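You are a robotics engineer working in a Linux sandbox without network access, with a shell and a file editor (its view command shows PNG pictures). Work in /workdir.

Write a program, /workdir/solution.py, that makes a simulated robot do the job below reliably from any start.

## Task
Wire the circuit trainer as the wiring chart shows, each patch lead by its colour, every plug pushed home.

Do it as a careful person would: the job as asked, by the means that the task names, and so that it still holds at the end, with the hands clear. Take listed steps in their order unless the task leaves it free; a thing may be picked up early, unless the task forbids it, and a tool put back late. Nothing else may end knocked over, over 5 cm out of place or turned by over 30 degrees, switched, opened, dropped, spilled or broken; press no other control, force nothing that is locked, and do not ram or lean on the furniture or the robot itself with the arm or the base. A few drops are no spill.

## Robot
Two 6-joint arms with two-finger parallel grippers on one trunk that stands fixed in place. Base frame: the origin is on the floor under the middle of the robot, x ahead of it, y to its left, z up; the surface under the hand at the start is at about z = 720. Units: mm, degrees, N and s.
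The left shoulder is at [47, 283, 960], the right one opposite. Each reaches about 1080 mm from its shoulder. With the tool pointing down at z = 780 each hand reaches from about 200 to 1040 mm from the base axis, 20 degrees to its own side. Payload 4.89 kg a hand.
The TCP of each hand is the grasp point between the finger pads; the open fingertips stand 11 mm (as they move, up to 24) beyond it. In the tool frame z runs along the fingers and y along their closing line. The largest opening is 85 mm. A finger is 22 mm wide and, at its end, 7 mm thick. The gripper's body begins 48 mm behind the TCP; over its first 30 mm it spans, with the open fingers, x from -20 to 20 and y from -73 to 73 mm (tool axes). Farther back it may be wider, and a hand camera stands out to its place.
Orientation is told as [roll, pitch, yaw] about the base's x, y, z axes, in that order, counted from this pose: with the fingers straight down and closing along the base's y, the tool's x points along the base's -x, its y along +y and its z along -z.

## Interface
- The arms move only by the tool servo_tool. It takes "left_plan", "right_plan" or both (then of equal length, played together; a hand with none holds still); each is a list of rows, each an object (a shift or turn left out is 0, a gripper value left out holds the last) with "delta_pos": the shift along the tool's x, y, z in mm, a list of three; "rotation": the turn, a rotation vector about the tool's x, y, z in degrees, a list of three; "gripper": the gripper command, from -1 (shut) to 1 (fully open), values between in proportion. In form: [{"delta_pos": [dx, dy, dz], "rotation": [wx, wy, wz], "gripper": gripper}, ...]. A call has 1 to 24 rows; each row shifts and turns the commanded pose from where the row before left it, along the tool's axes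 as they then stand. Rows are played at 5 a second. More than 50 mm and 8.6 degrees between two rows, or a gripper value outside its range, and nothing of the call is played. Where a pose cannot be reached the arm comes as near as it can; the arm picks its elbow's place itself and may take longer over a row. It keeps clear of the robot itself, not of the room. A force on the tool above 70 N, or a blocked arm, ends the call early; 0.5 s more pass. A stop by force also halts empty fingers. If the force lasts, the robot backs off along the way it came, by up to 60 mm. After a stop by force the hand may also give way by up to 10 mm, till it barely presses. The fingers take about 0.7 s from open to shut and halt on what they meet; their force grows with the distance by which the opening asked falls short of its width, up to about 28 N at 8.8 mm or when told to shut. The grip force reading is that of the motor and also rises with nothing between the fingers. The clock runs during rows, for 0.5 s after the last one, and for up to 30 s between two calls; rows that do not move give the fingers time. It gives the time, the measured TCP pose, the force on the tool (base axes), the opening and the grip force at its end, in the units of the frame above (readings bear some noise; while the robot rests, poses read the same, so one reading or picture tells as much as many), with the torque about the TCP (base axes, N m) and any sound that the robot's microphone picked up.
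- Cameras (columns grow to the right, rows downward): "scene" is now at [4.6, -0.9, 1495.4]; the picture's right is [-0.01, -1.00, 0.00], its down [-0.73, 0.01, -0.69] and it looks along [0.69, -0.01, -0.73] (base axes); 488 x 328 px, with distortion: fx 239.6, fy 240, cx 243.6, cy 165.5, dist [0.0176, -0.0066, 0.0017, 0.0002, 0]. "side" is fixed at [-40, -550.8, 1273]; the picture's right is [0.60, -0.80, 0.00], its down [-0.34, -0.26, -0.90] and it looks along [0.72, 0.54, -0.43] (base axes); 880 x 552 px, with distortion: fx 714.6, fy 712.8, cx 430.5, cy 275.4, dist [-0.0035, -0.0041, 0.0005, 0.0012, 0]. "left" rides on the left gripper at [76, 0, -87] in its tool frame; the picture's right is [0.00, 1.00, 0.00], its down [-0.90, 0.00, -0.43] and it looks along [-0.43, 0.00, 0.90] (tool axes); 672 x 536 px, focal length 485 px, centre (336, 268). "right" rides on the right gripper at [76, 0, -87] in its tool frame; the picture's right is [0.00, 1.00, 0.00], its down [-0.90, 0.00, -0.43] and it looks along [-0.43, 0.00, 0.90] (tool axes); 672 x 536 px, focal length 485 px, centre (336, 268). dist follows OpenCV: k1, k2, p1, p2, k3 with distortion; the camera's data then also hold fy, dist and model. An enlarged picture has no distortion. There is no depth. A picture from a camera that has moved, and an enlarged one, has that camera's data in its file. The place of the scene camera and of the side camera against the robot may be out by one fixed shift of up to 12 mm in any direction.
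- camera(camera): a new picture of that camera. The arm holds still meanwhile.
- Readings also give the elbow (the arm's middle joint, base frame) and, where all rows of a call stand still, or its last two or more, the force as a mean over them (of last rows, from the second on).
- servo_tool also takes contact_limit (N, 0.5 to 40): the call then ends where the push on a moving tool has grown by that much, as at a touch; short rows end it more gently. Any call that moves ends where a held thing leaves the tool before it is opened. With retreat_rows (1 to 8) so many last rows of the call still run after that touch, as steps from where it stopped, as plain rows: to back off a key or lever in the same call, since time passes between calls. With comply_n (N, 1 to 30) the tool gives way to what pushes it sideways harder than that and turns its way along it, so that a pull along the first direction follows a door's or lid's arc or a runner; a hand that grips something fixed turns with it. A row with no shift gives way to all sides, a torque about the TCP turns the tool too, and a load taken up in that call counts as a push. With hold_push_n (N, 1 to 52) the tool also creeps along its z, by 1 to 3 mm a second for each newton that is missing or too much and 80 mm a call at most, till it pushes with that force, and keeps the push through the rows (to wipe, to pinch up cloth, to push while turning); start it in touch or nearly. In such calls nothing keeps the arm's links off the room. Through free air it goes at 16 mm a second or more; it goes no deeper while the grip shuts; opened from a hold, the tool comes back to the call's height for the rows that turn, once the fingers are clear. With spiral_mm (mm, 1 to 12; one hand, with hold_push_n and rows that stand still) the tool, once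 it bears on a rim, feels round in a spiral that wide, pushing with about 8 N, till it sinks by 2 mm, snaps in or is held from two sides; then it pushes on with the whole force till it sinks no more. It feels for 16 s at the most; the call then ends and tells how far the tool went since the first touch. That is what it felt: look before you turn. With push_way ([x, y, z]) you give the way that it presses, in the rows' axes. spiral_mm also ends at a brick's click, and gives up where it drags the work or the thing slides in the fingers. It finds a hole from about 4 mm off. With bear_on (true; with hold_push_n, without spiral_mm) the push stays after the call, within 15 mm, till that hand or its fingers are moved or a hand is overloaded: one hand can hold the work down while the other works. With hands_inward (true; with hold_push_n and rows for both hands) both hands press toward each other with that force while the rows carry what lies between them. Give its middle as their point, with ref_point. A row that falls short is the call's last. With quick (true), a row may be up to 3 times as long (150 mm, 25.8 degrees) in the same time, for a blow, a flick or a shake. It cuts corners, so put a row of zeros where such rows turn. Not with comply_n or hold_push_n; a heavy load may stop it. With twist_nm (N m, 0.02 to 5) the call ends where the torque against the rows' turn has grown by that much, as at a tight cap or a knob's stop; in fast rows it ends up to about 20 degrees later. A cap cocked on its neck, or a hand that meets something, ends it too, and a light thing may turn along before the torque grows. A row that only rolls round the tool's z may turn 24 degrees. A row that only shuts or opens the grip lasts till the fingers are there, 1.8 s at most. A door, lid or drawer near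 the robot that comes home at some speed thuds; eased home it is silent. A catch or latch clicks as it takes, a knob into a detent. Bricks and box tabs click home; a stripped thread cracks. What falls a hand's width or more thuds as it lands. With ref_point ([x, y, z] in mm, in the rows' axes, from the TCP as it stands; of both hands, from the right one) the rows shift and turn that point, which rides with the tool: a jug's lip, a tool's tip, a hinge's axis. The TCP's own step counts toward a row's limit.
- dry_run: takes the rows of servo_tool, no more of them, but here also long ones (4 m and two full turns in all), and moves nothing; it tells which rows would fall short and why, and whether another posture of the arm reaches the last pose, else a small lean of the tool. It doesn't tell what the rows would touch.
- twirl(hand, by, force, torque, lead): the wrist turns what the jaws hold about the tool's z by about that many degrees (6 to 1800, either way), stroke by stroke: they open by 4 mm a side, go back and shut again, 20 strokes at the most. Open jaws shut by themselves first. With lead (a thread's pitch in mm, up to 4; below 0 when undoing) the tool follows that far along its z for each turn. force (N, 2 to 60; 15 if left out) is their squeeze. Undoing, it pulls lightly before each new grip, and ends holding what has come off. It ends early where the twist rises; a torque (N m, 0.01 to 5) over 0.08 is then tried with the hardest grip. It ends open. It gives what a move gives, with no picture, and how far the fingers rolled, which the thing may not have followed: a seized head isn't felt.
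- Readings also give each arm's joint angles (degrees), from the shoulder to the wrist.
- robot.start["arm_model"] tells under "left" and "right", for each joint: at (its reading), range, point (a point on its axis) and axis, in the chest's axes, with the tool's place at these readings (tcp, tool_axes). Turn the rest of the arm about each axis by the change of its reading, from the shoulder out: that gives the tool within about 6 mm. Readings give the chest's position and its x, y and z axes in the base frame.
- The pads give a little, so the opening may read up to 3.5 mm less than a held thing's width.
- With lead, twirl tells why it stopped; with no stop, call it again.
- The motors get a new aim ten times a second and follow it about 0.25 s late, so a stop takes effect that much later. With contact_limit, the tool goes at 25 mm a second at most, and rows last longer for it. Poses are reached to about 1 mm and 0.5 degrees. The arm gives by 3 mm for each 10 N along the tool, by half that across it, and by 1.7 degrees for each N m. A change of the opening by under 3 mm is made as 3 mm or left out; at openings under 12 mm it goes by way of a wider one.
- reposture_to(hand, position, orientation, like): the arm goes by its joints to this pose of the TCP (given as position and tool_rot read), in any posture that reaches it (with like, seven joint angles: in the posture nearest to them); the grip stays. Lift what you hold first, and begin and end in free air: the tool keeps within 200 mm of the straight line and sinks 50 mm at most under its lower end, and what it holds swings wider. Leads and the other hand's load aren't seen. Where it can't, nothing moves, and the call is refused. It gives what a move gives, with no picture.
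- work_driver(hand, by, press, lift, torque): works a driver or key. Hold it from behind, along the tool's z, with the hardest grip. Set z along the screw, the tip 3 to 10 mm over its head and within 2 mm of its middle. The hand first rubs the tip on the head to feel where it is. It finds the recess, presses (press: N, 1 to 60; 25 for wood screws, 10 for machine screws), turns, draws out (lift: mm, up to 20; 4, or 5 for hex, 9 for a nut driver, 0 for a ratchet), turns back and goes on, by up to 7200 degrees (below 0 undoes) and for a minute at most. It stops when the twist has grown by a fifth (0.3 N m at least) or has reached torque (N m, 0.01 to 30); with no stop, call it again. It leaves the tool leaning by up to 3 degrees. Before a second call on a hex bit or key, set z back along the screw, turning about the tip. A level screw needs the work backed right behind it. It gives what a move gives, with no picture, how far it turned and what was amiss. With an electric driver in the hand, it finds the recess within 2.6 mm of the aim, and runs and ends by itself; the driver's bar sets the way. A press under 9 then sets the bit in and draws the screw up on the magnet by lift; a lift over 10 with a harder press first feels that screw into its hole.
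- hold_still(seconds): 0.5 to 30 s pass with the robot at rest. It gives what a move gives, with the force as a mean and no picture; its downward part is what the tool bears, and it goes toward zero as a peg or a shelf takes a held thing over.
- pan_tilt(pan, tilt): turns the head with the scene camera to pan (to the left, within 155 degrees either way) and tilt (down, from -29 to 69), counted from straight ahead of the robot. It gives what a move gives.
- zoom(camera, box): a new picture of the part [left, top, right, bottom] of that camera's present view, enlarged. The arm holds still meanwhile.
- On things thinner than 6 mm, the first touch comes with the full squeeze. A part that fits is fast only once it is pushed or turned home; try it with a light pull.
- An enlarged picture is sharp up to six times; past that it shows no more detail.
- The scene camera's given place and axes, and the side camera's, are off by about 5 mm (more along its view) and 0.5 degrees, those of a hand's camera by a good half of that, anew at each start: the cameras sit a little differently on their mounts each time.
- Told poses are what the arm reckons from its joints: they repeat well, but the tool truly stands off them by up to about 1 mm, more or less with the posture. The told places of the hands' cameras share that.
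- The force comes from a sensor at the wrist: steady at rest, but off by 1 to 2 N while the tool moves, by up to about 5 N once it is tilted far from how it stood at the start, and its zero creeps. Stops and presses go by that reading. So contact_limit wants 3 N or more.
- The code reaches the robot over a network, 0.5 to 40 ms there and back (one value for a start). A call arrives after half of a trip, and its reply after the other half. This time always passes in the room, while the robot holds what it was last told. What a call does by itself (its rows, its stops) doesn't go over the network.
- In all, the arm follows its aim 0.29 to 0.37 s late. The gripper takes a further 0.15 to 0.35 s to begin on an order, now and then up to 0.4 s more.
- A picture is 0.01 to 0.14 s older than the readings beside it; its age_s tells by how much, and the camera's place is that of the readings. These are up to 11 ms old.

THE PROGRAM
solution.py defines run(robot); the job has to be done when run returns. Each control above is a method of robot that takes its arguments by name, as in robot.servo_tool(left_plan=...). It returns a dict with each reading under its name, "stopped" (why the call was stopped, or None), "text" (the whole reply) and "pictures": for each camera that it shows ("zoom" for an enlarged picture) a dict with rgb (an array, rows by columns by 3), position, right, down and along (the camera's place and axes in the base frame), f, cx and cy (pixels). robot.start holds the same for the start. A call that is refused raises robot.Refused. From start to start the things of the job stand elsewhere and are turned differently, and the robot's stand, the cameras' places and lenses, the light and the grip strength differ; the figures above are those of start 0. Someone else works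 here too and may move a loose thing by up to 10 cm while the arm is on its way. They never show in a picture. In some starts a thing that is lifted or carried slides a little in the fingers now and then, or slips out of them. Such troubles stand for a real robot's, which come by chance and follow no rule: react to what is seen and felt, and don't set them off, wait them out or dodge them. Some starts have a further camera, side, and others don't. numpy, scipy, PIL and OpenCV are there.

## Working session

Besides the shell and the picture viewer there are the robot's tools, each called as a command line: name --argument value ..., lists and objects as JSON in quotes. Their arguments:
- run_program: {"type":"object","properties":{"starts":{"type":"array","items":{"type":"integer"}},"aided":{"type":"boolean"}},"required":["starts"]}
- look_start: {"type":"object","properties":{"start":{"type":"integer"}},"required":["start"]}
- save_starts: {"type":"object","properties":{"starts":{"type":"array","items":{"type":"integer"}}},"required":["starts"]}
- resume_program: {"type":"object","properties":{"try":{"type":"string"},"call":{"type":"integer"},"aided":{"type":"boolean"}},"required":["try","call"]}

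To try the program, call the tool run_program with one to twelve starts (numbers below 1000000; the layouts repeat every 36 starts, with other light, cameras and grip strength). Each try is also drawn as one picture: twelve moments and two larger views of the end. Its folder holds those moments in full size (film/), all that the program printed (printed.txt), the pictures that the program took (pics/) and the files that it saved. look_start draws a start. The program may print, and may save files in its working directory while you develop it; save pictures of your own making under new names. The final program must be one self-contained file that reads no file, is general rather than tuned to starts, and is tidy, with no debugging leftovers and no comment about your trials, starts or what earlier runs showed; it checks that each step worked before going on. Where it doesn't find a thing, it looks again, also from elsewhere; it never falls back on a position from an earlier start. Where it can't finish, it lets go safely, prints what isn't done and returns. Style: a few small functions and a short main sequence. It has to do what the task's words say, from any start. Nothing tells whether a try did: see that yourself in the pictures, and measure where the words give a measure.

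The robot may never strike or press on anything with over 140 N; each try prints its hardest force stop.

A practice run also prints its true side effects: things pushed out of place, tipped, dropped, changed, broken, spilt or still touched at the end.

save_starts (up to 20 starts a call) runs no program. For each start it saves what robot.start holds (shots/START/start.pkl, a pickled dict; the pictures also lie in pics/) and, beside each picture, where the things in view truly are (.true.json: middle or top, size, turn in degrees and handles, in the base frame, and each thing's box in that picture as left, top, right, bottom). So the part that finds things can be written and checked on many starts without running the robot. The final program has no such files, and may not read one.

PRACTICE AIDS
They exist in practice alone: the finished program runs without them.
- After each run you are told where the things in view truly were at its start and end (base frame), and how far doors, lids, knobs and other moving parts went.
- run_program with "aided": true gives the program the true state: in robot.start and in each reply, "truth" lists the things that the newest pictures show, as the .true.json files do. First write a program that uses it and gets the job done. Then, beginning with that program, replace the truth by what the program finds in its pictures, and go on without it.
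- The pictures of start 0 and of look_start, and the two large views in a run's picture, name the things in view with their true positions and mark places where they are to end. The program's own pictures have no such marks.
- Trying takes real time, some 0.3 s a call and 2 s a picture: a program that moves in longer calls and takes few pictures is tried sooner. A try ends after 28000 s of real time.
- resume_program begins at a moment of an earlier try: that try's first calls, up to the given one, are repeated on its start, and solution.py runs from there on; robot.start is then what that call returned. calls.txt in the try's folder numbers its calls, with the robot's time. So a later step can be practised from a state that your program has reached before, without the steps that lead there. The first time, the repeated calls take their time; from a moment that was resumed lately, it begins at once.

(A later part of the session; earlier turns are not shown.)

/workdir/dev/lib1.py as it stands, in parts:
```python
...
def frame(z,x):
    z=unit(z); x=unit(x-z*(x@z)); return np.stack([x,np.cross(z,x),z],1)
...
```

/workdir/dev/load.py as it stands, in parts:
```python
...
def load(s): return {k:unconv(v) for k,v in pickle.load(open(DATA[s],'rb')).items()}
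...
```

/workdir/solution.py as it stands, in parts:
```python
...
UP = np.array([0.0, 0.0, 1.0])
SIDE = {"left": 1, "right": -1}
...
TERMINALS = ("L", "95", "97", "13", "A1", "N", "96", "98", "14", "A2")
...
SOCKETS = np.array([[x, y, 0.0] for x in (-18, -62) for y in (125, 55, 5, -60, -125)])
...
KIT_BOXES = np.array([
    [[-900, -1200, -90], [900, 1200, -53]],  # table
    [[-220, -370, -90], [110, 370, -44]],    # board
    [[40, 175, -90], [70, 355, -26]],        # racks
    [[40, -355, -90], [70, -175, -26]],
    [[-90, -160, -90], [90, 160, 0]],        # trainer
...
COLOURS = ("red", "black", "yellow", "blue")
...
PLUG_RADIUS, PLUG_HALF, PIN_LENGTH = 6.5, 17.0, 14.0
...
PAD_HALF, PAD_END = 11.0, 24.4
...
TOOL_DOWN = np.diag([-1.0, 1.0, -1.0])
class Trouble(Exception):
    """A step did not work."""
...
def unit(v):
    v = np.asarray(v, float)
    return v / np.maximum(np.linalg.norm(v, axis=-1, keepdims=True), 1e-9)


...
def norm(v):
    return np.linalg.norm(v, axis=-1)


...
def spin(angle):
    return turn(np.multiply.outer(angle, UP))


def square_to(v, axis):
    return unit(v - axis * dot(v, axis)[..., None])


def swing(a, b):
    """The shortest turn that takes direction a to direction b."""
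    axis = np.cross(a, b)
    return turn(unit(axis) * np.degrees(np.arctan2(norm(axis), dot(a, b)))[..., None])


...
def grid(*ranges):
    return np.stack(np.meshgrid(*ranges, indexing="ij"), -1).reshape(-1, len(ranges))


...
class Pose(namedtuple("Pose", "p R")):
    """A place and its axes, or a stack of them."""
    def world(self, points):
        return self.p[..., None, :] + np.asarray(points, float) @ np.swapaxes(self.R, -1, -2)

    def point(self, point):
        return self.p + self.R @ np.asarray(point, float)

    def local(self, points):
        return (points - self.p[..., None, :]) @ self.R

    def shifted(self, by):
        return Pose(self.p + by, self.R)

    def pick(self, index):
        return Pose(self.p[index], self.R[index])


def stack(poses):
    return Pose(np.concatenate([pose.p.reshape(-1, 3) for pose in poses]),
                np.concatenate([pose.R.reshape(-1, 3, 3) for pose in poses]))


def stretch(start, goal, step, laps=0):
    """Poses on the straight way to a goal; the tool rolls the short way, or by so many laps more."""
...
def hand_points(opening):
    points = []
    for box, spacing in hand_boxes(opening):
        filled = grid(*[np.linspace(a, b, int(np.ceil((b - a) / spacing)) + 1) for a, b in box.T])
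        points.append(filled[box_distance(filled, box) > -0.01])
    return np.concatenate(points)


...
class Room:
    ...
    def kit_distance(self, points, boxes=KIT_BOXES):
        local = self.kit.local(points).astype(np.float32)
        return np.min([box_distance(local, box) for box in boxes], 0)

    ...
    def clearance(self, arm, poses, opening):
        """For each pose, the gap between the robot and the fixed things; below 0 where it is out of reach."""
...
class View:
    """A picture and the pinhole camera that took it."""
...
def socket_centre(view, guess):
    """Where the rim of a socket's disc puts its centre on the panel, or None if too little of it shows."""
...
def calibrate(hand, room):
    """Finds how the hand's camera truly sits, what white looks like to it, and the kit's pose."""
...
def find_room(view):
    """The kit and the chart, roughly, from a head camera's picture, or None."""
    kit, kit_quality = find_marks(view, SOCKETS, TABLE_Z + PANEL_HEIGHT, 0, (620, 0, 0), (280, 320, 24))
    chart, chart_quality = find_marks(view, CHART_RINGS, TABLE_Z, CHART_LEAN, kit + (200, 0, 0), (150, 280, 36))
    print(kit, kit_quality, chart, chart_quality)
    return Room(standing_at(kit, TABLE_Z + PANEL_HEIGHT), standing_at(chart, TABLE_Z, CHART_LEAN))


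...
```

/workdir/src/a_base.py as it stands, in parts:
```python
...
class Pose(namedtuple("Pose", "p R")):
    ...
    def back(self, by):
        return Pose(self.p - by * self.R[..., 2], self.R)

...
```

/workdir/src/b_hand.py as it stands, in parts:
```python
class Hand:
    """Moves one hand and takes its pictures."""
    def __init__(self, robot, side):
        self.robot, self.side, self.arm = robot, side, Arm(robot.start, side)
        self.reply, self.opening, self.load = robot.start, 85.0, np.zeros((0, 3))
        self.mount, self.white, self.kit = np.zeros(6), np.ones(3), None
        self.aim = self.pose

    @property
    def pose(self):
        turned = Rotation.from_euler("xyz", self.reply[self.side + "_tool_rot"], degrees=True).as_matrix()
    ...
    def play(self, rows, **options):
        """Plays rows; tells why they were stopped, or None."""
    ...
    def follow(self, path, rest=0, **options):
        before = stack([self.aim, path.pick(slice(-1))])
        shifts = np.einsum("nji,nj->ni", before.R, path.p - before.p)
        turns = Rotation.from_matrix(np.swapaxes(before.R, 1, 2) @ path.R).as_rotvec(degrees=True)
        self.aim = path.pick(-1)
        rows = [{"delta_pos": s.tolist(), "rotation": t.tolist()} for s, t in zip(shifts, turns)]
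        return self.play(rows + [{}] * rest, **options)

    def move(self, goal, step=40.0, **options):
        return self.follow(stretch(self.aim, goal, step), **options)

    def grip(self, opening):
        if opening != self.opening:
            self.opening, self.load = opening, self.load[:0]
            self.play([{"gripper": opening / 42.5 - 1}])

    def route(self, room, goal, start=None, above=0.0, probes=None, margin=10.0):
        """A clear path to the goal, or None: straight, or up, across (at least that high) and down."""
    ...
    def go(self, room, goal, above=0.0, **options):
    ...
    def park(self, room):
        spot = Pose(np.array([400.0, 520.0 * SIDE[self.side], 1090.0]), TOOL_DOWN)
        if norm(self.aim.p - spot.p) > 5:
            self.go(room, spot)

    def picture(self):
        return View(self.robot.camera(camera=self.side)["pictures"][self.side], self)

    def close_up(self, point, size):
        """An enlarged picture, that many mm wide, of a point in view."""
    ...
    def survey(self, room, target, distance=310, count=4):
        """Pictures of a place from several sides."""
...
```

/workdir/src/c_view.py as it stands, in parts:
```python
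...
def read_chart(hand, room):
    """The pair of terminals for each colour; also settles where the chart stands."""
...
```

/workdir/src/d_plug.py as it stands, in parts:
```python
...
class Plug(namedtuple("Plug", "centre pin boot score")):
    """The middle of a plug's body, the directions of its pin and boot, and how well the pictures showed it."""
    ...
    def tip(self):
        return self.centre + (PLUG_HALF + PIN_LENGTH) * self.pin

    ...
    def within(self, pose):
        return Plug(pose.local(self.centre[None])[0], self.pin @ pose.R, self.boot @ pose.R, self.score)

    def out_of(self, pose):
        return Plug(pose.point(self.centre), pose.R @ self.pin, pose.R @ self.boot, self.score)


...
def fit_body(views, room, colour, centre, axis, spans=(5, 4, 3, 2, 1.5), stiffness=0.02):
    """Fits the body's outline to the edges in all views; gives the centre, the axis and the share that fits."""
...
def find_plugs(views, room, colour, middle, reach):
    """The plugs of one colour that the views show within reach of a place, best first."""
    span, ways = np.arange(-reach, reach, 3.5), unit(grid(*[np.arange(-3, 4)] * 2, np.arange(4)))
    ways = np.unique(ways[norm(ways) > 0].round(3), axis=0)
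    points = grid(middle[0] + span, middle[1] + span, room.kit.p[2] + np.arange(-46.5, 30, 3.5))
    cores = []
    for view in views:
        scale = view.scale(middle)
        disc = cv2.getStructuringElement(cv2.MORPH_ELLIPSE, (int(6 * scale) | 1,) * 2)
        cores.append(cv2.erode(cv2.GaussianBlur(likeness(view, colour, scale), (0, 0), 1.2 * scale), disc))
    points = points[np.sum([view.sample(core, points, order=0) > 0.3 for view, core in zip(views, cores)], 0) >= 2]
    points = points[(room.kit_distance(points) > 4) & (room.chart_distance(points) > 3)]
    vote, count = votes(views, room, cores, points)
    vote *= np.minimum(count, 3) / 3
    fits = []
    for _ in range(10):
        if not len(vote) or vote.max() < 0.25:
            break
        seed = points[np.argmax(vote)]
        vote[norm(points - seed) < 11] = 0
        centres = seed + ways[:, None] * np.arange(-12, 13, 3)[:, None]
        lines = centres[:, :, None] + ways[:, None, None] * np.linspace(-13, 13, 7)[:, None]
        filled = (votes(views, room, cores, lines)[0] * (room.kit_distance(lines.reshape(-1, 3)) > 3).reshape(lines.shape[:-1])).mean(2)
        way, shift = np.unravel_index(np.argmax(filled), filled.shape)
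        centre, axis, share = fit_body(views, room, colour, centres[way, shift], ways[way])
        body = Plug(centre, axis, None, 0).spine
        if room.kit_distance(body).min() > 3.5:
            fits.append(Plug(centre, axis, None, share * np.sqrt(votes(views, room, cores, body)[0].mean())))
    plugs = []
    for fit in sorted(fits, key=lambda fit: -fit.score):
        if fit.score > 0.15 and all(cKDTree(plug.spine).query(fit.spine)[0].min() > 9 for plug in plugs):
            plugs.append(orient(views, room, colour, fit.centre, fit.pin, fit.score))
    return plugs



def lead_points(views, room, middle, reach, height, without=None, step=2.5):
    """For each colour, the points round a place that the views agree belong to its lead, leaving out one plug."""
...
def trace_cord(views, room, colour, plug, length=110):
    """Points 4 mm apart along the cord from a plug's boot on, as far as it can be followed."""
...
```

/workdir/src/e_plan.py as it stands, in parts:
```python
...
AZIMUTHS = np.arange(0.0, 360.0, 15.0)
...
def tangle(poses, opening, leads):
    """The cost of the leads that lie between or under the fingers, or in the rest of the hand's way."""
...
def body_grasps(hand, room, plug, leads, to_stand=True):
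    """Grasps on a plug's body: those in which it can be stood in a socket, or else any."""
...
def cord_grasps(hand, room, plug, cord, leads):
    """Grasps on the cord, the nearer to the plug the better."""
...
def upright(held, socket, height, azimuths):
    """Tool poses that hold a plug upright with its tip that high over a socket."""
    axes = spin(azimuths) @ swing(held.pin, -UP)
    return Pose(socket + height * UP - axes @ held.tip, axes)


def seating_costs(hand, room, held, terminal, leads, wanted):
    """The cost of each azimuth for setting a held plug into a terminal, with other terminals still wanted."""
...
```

```bash
cd /workdir && python - <<'EOF'
s=open('src/e_plan.py').read()
s=s.replace("axes = spin(azimuths) @ swing(held.pin, -UP)","axes = spin(azimuths) @ TOOL_DOWN @ swing(held.pin, UP)")
s+='''

def turning(a, b):
    """The angle between two sets of axes."""
    return np.degrees(np.arccos(np.clip((np.sum(a * b, axis=(-2, -1)) - 1) / 2, -1, 1)))


def resting_poses(hand, room, held, axes, anchor, leads):
    """Poses that lay a held plug down on the open part of the board, within its cord's reach; best first."""
    spots = room.kit.world(grid(np.arange(-180, 0, 20), np.arange(-330, 331, 30), [-38]))
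    costs = 0.1 * np.maximum(75 - room.kit_distance(spots, KIT_BOXES[2:]), 0) + 0.1 * np.maximum(norm(spots - anchor) - 200, 0)
    costs += 0.1 * np.maximum(45 - cKDTree(leads).query(spots)[0], 0) + 0.01 * norm(spots - hand.aim.p)
    lowest, turned, options = (hand.probes @ axes[2]).min(), spin(AZIMUTHS) @ axes, []
    for index in np.argsort(costs)[:6]:
        places = spots[index] - turned @ held.centre
        places[:, 2] = room.kit.p[2] + KIT_BOXES[1, 1, 2] + 1.5 - lowest
        poses = Pose(places, turned)
        gap = np.minimum(room.clearance(hand.arm, poses, hand.probes), room.clearance(hand.arm, poses.back(50), hand.probes))
        total = costs[index] + 0.015 * turning(turned, hand.aim.R) + np.abs((turned @ held.pin)[:, 0])
        total -= turned @ held.boot @ unit(anchor - spots[index])
        options += [(total[i], poses.pick(i)) for i in np.flatnonzero(gap > 1)]
    return [pose for _, pose in sorted(options, key=lambda option: option[0])]
'''
open('src/e_plan.py','w').write(s)
s=open('src/d_plug.py').read()
s=s.replace("np.arange(-46.5, 30, 3.5)","np.arange(-46.5, 63, 3.5)").replace("for _ in range(10):","for _ in range(14):")
s=s.replace('''        body = Plug(centre, axis, None, 0).spine
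''','''        body = Plug(centre, axis, None, 0).spine
        vote[cKDTree(body).query(points)[0] < 9 * (share > 0.5)] = 0
''')
s=s.replace('''    vote *= np.minimum(count, 3) / 3
''','''    vote *= np.minimum(count, 3) / 3
    points, vote = points[vote > 0.25], vote[vote > 0.25]
''')
open('src/d_plug.py','w').write(s)
EOF
cat > src/f_work.py <<'EOF'


# ---------------------------------------------------------------- handling one plug

GUARD = 12.0


def look_again(hand, room, colour, plug, stiffness, spans=(4, 3, 2, 1.5, 1)):
    """A plug's pose, corrected from one enlarged picture."""
    view = hand.close_up(plug.centre + 7 * plug.pin, 80)
    centre, pin, share = fit_body([view], room, colour, plug.centre, plug.pin, spans, stiffness)
    print("  look", (centre - plug.centre) @ hand.pose.R, np.degrees(norm(pin - plug.pin)), share)
    return Plug(centre, pin, square_to(plug.boot, pin), share), view


def take(hand, room, colour, plug, grasp, by_cord):
    """Grips and lifts a plug; gives its pose in the tool's frame."""
    hand.grip(grasp.opening)
    hand.go(room, grasp.pose.back(50), above=room.kit.p[2] + 120, rest=1)
    pose = grasp.pose
    if not by_cord:
        seen, _ = look_again(hand, room, colour, plug, 0.5)
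        if seen.score > 0.4:
            change = swing(plug.pin, seen.pin)
            pose, plug = Pose(seen.centre + change @ (pose.p - plug.centre), change @ pose.R), seen
            pose = pose.shifted(UP * np.clip(0.8 - room.clearance(hand.arm, stack([pose]), hand.probes)[0], 0, 2))
    if hand.follow(stack([stretch(hand.aim, pose.back(10), 10), stretch(pose.back(10), pose, 2)]), contact_limit=6):
        print("  touched", norm(hand.pose.p - pose.p), hand.force)
        if norm(hand.pose.p - pose.p) > 3.5:
            raise Trouble("the fingers met something on their way to the plug")
        hand.move(hand.pose.shifted(0.5 * UP))
    hand.grip(0.0)
    print("  width", hand.width, hand.force)
    if not (1.0 < hand.width < 8 if by_cord else 11.5 < hand.width < 14.2):
        hand.grip(grasp.opening)
        raise Trouble("the fingers did not close on the plug")
    held = plug.within(hand.pose)
    hand.load = held.surface
    away = -plug.pin if plug.pin[2] < -0.9 else UP
    if hand.move(hand.aim.shifted(35 * away), step=7, contact_limit=GUARD):
        hand.grip(grasp.opening)
        raise Trouble("the plug is held down")
    return held


def let_go(hand, opening):
    hand.grip(opening)
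    if hand.move(hand.aim.back(35), step=10, contact_limit=GUARD):
        raise Trouble("the hand is caught")


def lay_down(hand, room, held, axes, anchor, leads):
    """Lays a held plug in the open, leaning as it was picked up."""
    above = room.kit.p[2] + 90
    for pose in resting_poses(hand, room, held, axes, anchor, leads)[:20]:
        if hand.route(room, pose.shifted(25 * UP), above=above):
            print("  lay at", room.kit.local(pose.p[None])[0])
            hand.go(room, pose.shifted(25 * UP), above=above, contact_limit=GUARD)
            hand.move(pose, step=3, contact_limit=5)
            place = hand.pose.point(held.centre)
            let_go(hand, 28.0)
            return place
    raise Trouble("there is no room to lay the plug down")


def find_in_hand(hand, room, colour, held):
    seen, view = look_again(hand, room, colour, held.out_of(hand.pose), 0.1, (7, 5, 4, 3, 2, 1.5, 1, 1))
    return (seen.within(hand.pose) if seen.score > 0.35 else held), view


def set_in(hand, room, colour, held, terminal, axes):
    """Lowers a held plug's pin into a socket, and corrects its aim where it lands beside the hole."""
    socket = room.socket(terminal)
    for _ in range(5):
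        axes = swing(axes @ held.pin, -UP) @ axes
        touch = Pose(socket - axes @ held.tip, axes)
        if hand.move(touch.shifted(4 * UP), step=8, contact_limit=GUARD):
            raise Trouble("something is in the way over socket " + terminal)
        hand.move(touch.shifted(-(PIN_LENGTH + 2) * UP), step=1.2, contact_limit=9)
        depth = socket[2] - hand.pose.point(held.tip)[2]
        print("  depth", depth, hand.force, hand.reply["stopped"])
        if depth > 2.2:
            if depth < 9:
                hand.move(touch.shifted(-(PIN_LENGTH + 2) * UP), step=1.2, contact_limit=9)
                print("  depth", socket[2] - hand.pose.point(held.tip)[2], hand.force, hand.reply["stopped"])
            return
        held, view = find_in_hand(hand, room, colour, held)
        seen = socket_centre(view, socket)
        socket = socket if seen is None else seen
        plug = held.out_of(hand.pose)
        sight = unit(plug.tip - view.camera.p)
        slide = np.clip((socket[2] - plug.tip[2]) / sight[2], -4, 4)
        held = plug._replace(centre=plug.centre + slide * sight).within(hand.pose)
        print("  missed by", (hand.pose.point(held.tip) - socket) @ axes, slide, seen is not None)
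        hand.move(hand.aim.shifted(4 * UP))
    raise Trouble("the pin did not find socket " + terminal)


def press_home(hand, room, terminal, leads):
    """Presses a plug down with the shut fingertips until it stands at its full depth."""
    home = room.socket(terminal) + (2 * PLUG_HALF + PAD_END - 0.3) * UP
    poses = Pose(np.tile(home, (len(AZIMUTHS), 1)), spin(AZIMUTHS) @ TOOL_DOWN)
    costs = 0.02 * turning(poses.R, hand.aim.R) + tangle(poses, 0.0, leads)
    hand.grip(0.0)
    for pose in map(poses.pick, np.argsort(costs)):
        if hand.route(room, pose.shifted(26 * UP), above=home[2] + 26):
            break
    hand.go(room, pose.shifted(26 * UP), above=home[2] + 26, contact_limit=GUARD)
    pressed = hand.move(pose.shifted(-6 * UP), step=3, contact_limit=6)
    print("  on top", hand.pose.p - home, hand.force)
    for force in (25, 50) if pressed else ():
        hand.play([{}] * 5, hold_push_n=force)
        print("  pressed", hand.pose.p - home, hand.force, hand.reply["text"].count("snap"), hand.reply["stopped"])
    proud = hand.pose.p[2] - home[2]
    hand.aim = hand.pose
    hand.move(pose.shifted(40 * UP))
    if not pressed or abs(proud) > 2.2:
        raise Trouble("the plug did not go home in socket " + terminal)
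EOF
cat > src/g_job.py <<'EOF'


# ---------------------------------------------------------------- the job

Plan = namedtuple("Plan", "cost plug grasp by_cord terminal azimuth anchor")
REGIONS = [(60, 290), (60, -290), (-120, 260), (-120, -260), (-80, 0), (150, 70), (150, -70),
           (200, 340), (200, -340), (20, 480), (20, -480), (-280, 0)]


def merged(leads, but=None):
    return np.concatenate([np.zeros((1, 3))] + [points for colour, points in leads.items() if colour != but])


class Job:
    """The state of the work: what is wired, where loose plugs were last seen and what has been tried."""

    def __init__(self, robot):
        self.robot, self.hands = robot, [Hand(robot, side) for side in SIDE]
        self.room, self.wiring, self.on_panel = None, {}, {}
        self.last_seen, self.tried, self.moves = {}, [], dict.fromkeys(COLOURS, 0)

    def get_ready(self):
        for hand in self.hands:
            hand.move(Pose(np.r_[hand.aim.p[:2], 1100.0], TOOL_DOWN))
            hand.move(hand.rest)
        self.room = find_room(self.robot)
        for hand in self.hands:
            self.switch_to(hand)
            calibrate(hand, self.room)
        self.wiring = read_chart(hand, self.room)
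        self.check_panel(hand)

    def switch_to(self, hand):
        for other in self.hands:
            if other is not hand:
                other.park(self.room)
        self.room.kit = hand.kit or self.room.kit
        return hand

    def wanted(self, colour=None):
        """The terminals that still lack their plug."""
        return {name for lead, ends in self.wiring.items() for name in ends if colour in (None, lead)} - self.room.plugged

    def check_panel(self, hand):
        """Looks at how the cords lie over the panel."""
        middle = self.room.kit.point([-60, 0, 0])
        views = hand.survey(self.room, middle, 370)
        self.on_panel = lead_points(views, self.room, middle, 190, 150, step=3.5)
        return views

    def loose_plugs(self, views, colour, spot):
        taken = np.array([self.room.socket(name) for name in self.room.plugged] + [np.zeros(3)]) + PLUG_HALF * UP
        plugs = [plug for plug in find_plugs(views, self.room, colour, spot, 170)
                 if plug.score > 0.3 and norm(taken - plug.centre).min() > 12]
        plugs = plugs[:len(self.wanted(colour))]
        if plugs:
            self.last_seen[colour] = np.mean([plug.centre for plug in plugs], 0)
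        return plugs

    def sightings(self, colour):
        """Looks for a lead's loose plugs, first where they were last seen; yields each survey that shows any."""
        spots = [self.room.kit.point([x, y, -40]) for x, y in REGIONS]
        if colour in self.last_seen:
            spots = sorted(spots + [self.last_seen[colour]], key=lambda spot: norm(spot - self.last_seen[colour]))
        for spot in spots:
            hand = self.switch_to(self.hands[int(self.room.kit.local(spot[None])[0, 1] < 0)])
            for _ in range(2):
                views = hand.survey(self.room, spot)
                plugs = self.loose_plugs(views, colour, spot) if len(views) > 2 else []
                for other in set(COLOURS) - set(self.last_seen) - {colour} if len(views) > 2 else ():
                    self.loose_plugs(views, other, spot)
                if not plugs or norm(self.last_seen[colour] - spot) < 100:
                    break
                spot = self.last_seen[colour]
            if plugs:
                yield hand, views, plugs

    def plans(self, hand, views, colour, plugs):
        """Ways to go on with a lead: setting a plug in, or drawing it into the open."""
        room, plans = self.room, []
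        ends = [room.socket(name) for name in self.wiring[colour] if name in room.plugged]
        for plug in plugs:
            anchor = (ends + [other.centre for other in plugs if other is not plug] + [plug.centre])[0]
            leads = merged(lead_points(views, room, plug.centre, 90, 110, plug))
            for grasp in body_grasps(hand, room, plug, leads):
                for terminal in self.wanted(colour):
                    costs = seating_costs(hand, room, plug.within(grasp.pose), terminal, merged(self.on_panel, colour), self.wanted())
                    costs += 0.004 * turning(upright(plug.within(grasp.pose), anchor, 0, AZIMUTHS).R, grasp.pose.R)
                    costs += 0.03 * max(norm(room.socket(terminal) - anchor) - 200, 0) * (not ends)
                    plans += [Plan(grasp.cost + costs[i], plug, grasp, False, terminal, AZIMUTHS[i], anchor) for i in np.argsort(costs)[:3]]
            extra = 7 + 4 * self.moves[colour]
            plans += [Plan(grasp.cost + extra, plug, grasp, False, None, 0, anchor) for grasp in body_grasps(hand, room, plug, leads, False)]
            cord = trace_cord(views, room, colour, plug)
            plans += [Plan(grasp.cost + extra, plug, grasp, True, None, 0, anchor) for grasp in cord_grasps(hand, room, plug, cord, leads)]
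        return sorted((plan for plan in plans if np.isfinite(plan.cost)), key=lambda plan: plan.cost + self.doubt(plan))

    def doubt(self, plan):
        """The cost of a plan's likeness to those that failed, and of a plug that hardly showed."""
        alike = [2 + 5 * (turning(plan.grasp.pose.R, old.grasp.pose.R) < 25) for old in self.tried
                 if norm(old.plug.centre - plan.plug.centre) < 10]
        return sum(alike) + 15 * max(0.55 - plan.plug.score, 0)

    def workable(self, hand, plan):
        probes, held = hand_points(plan.grasp.opening), plan.plug.within(plan.grasp.pose)
        way = stretch(plan.grasp.pose, plan.grasp.pose.back(50), 6)
        if self.room.clearance(hand.arm, way, probes).min() < 0.6 or not hand.route(self.room, way.pick(-1), probes=probes):
            return False
        return not plan.terminal or hand.route(self.room, upright(held, self.room.socket(plan.terminal), 45, plan.azimuth),
                                               plan.grasp.pose.shifted(35 * UP), probes=np.r_[probes, held.surface])

    def advance(self, colour):
        """One step with a lead: a plug is pushed home, or drawn into the open."""
        for hand, views, plugs in self.sightings(colour):
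            plan = next((plan for plan in self.plans(hand, views, colour, plugs)[:40] if self.workable(hand, plan)), None)
            if plan:
                break
        else:
            raise Trouble("no loose plug could be found and reached")
        self.tried.append(plan)
        self.carry_out(hand, colour, plan, plugs, views)
        self.tried.pop()

    def carry_out(self, hand, colour, plan, plugs, views):
        room = self.room
        held = take(hand, room, colour, plan.plug, plan.grasp, plan.by_cord)
        if not plan.terminal:
            self.moves[colour] += 1
            leads = merged(lead_points(views, room, room.kit.point([-90, 250 * SIDE[hand.side], -40]), 130, 30, step=3.5))
            self.last_seen[colour] = lay_down(hand, room, held, plan.grasp.pose.R, plan.anchor, np.r_[leads, merged(self.on_panel, colour)])
            return
        socket, leads = room.socket(plan.terminal), merged(self.on_panel, colour)
        held, _ = find_in_hand(hand, room, colour, held)
        hand.go(room, upright(held, socket, 45, plan.azimuth), above=socket[2] + 115, contact_limit=GUARD, rest=1)
        held, _ = find_in_hand(hand, room, colour, held)
        set_in(hand, room, colour, held, plan.terminal, hand.aim.R)
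        room.plugged.add(plan.terminal)
        self.moves[colour], self.last_seen[colour] = 0, plan.anchor
        try:
            let_go(hand, 22.0)
            press_home(hand, room, plan.terminal, leads)
        except Trouble:
            room.plugged.remove(plan.terminal)
            self.last_seen[colour] = socket
            raise
        self.check_panel(hand)

    def get_clear(self):
        """Lets go of whatever is held and lifts the hands away."""
        for hand in self.hands:
            if hand.aim.p[2] < self.room.kit.p[2] + 130:
                hand.grip(max(hand.opening, 22.0))
                hand.move(hand.aim.back(35), step=10, contact_limit=GUARD)
                hand.move(hand.aim.shifted(UP * (self.room.kit.p[2] + 140 - hand.aim.p[2])), step=20, contact_limit=GUARD)

    def wire(self, colour):
        for _ in range(7):
            if self.wanted(colour):
                try:
                    self.advance(colour)
                except Trouble as trouble:
                    print("%s lead: %s" % (colour, trouble))
                    self.get_clear()


def run(robot):
    job = Job(robot)
    job.get_ready()
    front_first = sorted(COLOURS, key=lambda colour: sum(SOCKETS[TERMINALS.index(name), 0] for name in job.wiring[colour]))
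    for colour in 2 * front_first:
        job.wire(colour)
    for hand in job.hands:
        hand.park(job.room)
    print("not wired:", sorted(job.wanted()))
EOF
python - <<'EOF'
s=open('/workdir/src/b_hand.py').read()
s=s.replace('''        self.aim = self.pose

    @property
    def pose''','''        self.aim, self.rest = self.pose, Pose(np.array([400.0, 520.0 * SIDE[side], 1090.0]), TOOL_DOWN)

    @property
    def pose''',1)
s=s.replace('''        spot = Pose(np.array([400.0, 520.0 * SIDE[self.side], 1090.0]), TOOL_DOWN)
        if norm(self.aim.p - spot.p) > 5:
            self.go(room, spot)
''','''        if norm(self.aim.p - self.rest.p) > 5:
            self.go(room, self.rest)
''')
open('/workdir/src/b_hand.py','w').write(s)
EOF
cat > dev/dbg.py <<'EOF'


import pickle, time, builtins, traceback, os
np.set_printoptions(suppress=True, precision=2, linewidth=200)
LOG = open('dbg.txt', 'w')
DBG = {'t': 0.0, 'n': 0, 'truth': [], 'views': [], 'events': []}
def print(*a, **k):
    builtins.print('%6.1f #%d' % (DBG['t'], DBG['n']), *[round(float(x), 2) if isinstance(x, (float, np.floating)) else x for x in a], file=LOG, flush=True)
class Spy:
    def __init__(self, robot): self.r = robot; self.start = robot.start; self.Refused = robot.Refused
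    def __getattr__(self, name):
        def call(**k):
            r = getattr(self.r, name)(**k)
            DBG['t'] = r.get('t', DBG['t']); DBG['n'] += 1
            if r.get('pictures') and 'truth' in r: DBG['truth'] = r['truth']
            if 'heard' in r['text']: print('    heard', r['text'].split('heard')[1][:40].split('\n')[0])
            if r.get('stopped') and 'push' not in r['stopped'] and 'touch' not in r['stopped'] and 'contact' not in r['stopped']: print('    STOP', r['stopped'][:100])
            return r
        return call
_vi = View.__init__
def _view_init(self, picture, hand=None):
    _vi(self, picture, hand); self.id = len(DBG['views']); self.truth = DBG['truth']; self.t = DBG['t']
    DBG['views'].append(dict({k: v for k, v in vars(self).items() if k != 'maps'}, told=tuple(self.told), camera=tuple(self.camera),
        rgb=cv2.imencode('.jpg', np.asarray(picture['rgb'], np.uint8), [1, 98, cv2.IMWRITE_JPEG_SAMPLING_FACTOR, cv2.IMWRITE_JPEG_SAMPLING_FACTOR_444])[1]))
View.__init__ = _view_init
def plain(x):
    if isinstance(x, View): return x.id
    if isinstance(x, Room): return ('Room', tuple(x.kit), tuple(x.chart), set(x.plugged))
    if isinstance(x, Hand): return ('Hand', x.side, tuple(x.aim), x.opening)
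    if isinstance(x, Job): return ('Job', plain(x.room), plain(x.on_panel), plain(x.tried), dict(x.moves))
    if isinstance(x, (Pose, Plug, Grasp, Plan)): return (type(x).__name__,) + tuple(plain(y) for y in x)
    if isinstance(x, (list, tuple)): return [plain(y) for y in x]
    if isinstance(x, dict): return {k: plain(v) for k, v in x.items()}
    return x
def truth_of(view, colour, plug):
    T = [t for t in view.truth if t['name'] == colour + ' patch plug']
    if not T: return ''
    t = min(T, key=lambda t: norm(plug.centre + 7 * plug.pin - t['centre']))
    return 'err %s tilt %.0f/%s' % (np.round(plug.centre + 7 * plug.pin - t['centre'], 1), np.degrees(np.arccos(-plug.pin[2])), t.get('tilt'))
def spy(owner, name, after=None, before=None):
    f = owner[name] if isinstance(owner, dict) else getattr(owner, name)
    def g(*a, **k):
        e = dict(name=name, t=DBG['t'], n=DBG['n'], args=plain(a)); DBG['events'].append(e); e['i'] = len(DBG['events']) - 1
        if before: before(e, *a)
        r = f(*a, **k); e['out'] = plain(r)
        if after: after(e, r, *a)
        return r
    if isinstance(owner, dict): owner[name] = g
    else: setattr(owner, name, g)
def _lp(e, r, job, views, colour, spot):
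    K = job.room.kit
    print('e%d' % e['i'], colour, 'v%d+%d' % (views[0].id, len(views)), K.local(spot[None])[0, :2].round(), ' | '.join('%s pin %s s %.2f %s' % (K.local(p.centre[None])[0].round(), (p.pin @ K.R).round(1), p.score, truth_of(views[-1], colour, p)) for p in r))
def _co(e, job, hand, colour, plan, *a):
    h = plan.plug.within(plan.grasp.pose)
    print('e%d PLAN' % e['i'], hand.side, colour, job.room.kit.local(plan.plug.centre[None])[0].round(), '->', plan.terminal, 'cord' if plan.by_cord else 'body', 'cost %.1f/%.1f lean %d open %d' % (plan.cost, plan.grasp.cost, np.degrees(np.arctan2(h.pin[0], h.pin[2])), plan.grasp.opening),
          'boot %s' % (upright(h, UP, 0, plan.azimuth).R @ h.boot @ job.room.kit.R).round(1)[:2] if plan.terminal else '')
spy(Job, 'loose_plugs', _lp); spy(Job, 'carry_out', before=_co); spy(Job, 'plans'); spy(Job, 'check_panel')
spy(globals(), 'look_again', lambda e, r, hand, room, colour, *a: print('    e%d v%d' % (e['i'], r[1].id), truth_of(r[1], colour, r[0])))
_run = run
def run(robot):
    t0 = time.time()
    try: _run(Spy(robot))
    except Exception: print(traceback.format_exc()); builtins.print(traceback.format_exc()[-300:])
    print('real %.0f cpu %.0f' % (time.time() - t0, time.process_time()))
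    for e in DBG['events']:
        if e['name'] == 'plans': e['out'] = e.get('out', [])[:10]
    pickle.dump(dict(DBG, start={k: v for k, v in robot.start.items() if k != 'pictures'}), open('dbg.pkl', 'wb'))
EOF
cat > dev/mk.sh <<'EOF'
#!/bin/bash
cd /workdir; cat src/*.py dev/dbg.py $1 > solution.py; python -m py_compile solution.py && python -m pyflakes solution.py 2>/dev/null | head
EOF
chmod +x dev/mk.sh; dev/mk.sh; python - <<'EOF'
import pickle
st=pickle.load(open('/workdir/shots/0/start.pkl','rb')); print(list(st), {k:list(v) for k,v in st['pictures'].items()}['left'])
EOF
```

```text
['stopped', 'text', 't', 'left_position', 'left_tool_rot', 'left_force', 'left_torque', 'left_width', 'left_gripper_force', 'left_joint angles', 'left_elbow', 'right_position', 'right_tool_rot', 'right_force', 'right_torque', 'right_width', 'right_gripper_force', 'right_joint angles', 'right_elbow', 'chest position', 'chest axes', 'head pan, tilt', 'pictures', 'arm_model'] ['position', 'right', 'down', 'along', 'f', 'cx', 'cy', 'age_s', 'rgb']
```

run_program --starts '[1,30]' --aided true

```text
start 1: the program ran to its end; ended at 1186 s after 590 calls; force stops 0; side effects: none; picture: runs/010_start1/film.png
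truly, at the start (base frame, mm): red patch lead middle [637.0, 312.0, 760.0]; red patch plug middle [590.0, 407.0, 726.0], turned 104.0 degrees; red patch plug middle [654.0, 314.0, 735.0], turned -22.0 degrees; black patch lead middle [646.0, 266.0, 772.0]; black patch plug middle [682.0, 241.0, 735.0], turned 26.0 degrees; black patch plug middle [690.0, 191.0, 729.0], turned 12.0 degrees; yellow patch lead middle [521.0, -202.0, 737.0]; yellow patch plug middle [619.0, -180.0, 757.0], turned -91.0 degrees; yellow patch plug middle [619.0, -225.0, 757.0], turned -91.0 degrees; blue patch lead middle [565.0, -280.0, 743.0]; blue patch plug middle [671.0, -266.0, 735.0], turned -24.0 degrees; blue patch plug middle [624.0, -369.0, 729.0], turned -123.0 degrees; circuit trainer middle [566.0, 15.0, 778.0], turned -91.0 degrees; trainer kit board middle [511.0, 16.0, 733.0], turned -91.0 degrees; wiring chart middle [828.0, -7.0, 853.0], turned -87.0 degrees
truly, at the end (base frame, mm): red patch lead middle [449.0, 164.0, 757.0]; red patch plug middle [550.0, 141.0, 783.0], turned -63.0 degrees; red patch plug middle [394.0, 217.0, 750.0], turned -59.0 degrees; black patch lead middle [577.0, 63.0, 788.0]; black patch plug middle [505.0, 71.0, 783.0], turned 152.0 degrees; black patch plug middle [548.0, -45.0, 783.0], turned 150.0 degrees; yellow patch lead middle [443.0, -114.0, 764.0]; yellow patch plug middle [548.0, -109.0, 783.0], turned -66.0 degrees; yellow patch plug middle [504.0, -44.0, 783.0], turned -86.0 degrees; blue patch lead middle [521.0, -3.0, 781.0]; blue patch plug middle [506.0, 141.0, 783.0], turned 108.0 degrees; blue patch plug middle [504.0, -109.0, 783.0], turned -107.0 degrees
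solution.py:1293: RuntimeWarning: invalid value encountered in arccos
  return 'err %s tilt %.0f/%s' % (np.round(plug.centre + 7 * plug.pin - t['centre'], 1), np.degrees(np.arccos(-plug.pin[2])), t.get('tilt'))

start 30: the program ran to its end; ended at 1361 s after 817 calls; force stops 0; side effects: none; picture: runs/010_start30/film.png
truly, at the start (base frame, mm): red patch lead middle [557.0, 383.0, 731.0]; red patch plug middle [606.0, 384.0, 730.0], turned 61.0 degrees; red patch plug middle [573.0, 290.0, 757.0], turned -90.0 degrees; black patch lead middle [649.0, 213.0, 734.0]; black patch plug middle [613.0, 223.0, 735.0], turned 21.0 degrees; black patch plug middle [650.0, 142.0, 728.0], turned 0.0 degrees; yellow patch lead middle [544.0, -240.0, 742.0]; yellow patch plug middle [573.0, -195.0, 757.0], turned -90.0 degrees; yellow patch plug middle [603.0, -236.0, 735.0], turned 15.0 degrees; blue patch lead middle [509.0, -293.0, 756.0]; blue patch plug middle [618.0, -305.0, 735.0], turned 4.0 degrees; blue patch plug middle [573.0, -335.0, 757.0], turned -90.0 degrees; wiring chart middle [809.0, 5.0, 853.0], turned -89.0 degrees; circuit trainer middle [518.0, 0.0, 778.0], turned -90.0 degrees; trainer kit board middle [463.0, 0.0, 733.0], turned -90.0 degrees
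truly, at the end (base frame, mm): red patch lead middle [508.0, 127.0, 777.0]; red patch plug middle [500.0, 125.0, 783.0], turned -107.0 degrees; red patch plug middle [500.0, 55.0, 783.0], turned -6.0 degrees; black patch lead middle [488.0, 41.0, 789.0]; black patch plug middle [500.0, -60.0, 783.0], turned -141.0 degrees; black patch plug middle [456.0, 55.0, 783.0], turned -101.0 degrees; yellow patch lead middle [451.0, -146.0, 773.0]; yellow patch plug middle [500.0, -125.0, 783.0], turned -69.0 degrees; yellow patch plug middle [456.0, -60.0, 783.0], turned -88.0 degrees; blue patch lead middle [423.0, -11.0, 793.0]; blue patch plug middle [456.0, 125.0, 783.0], turned -79.0 degrees; blue patch plug middle [456.0, -125.0, 783.0], turned -103.0 degrees
solution.py:1293: RuntimeWarning: invalid value encountered in arccos
  return 'err %s tilt %.0f/%s' % (np.round(plug.centre + 7 * plug.pin - t['centre'], 1), np.degrees(np.arccos(-plug.pin[2])), t.get('tilt'))
```

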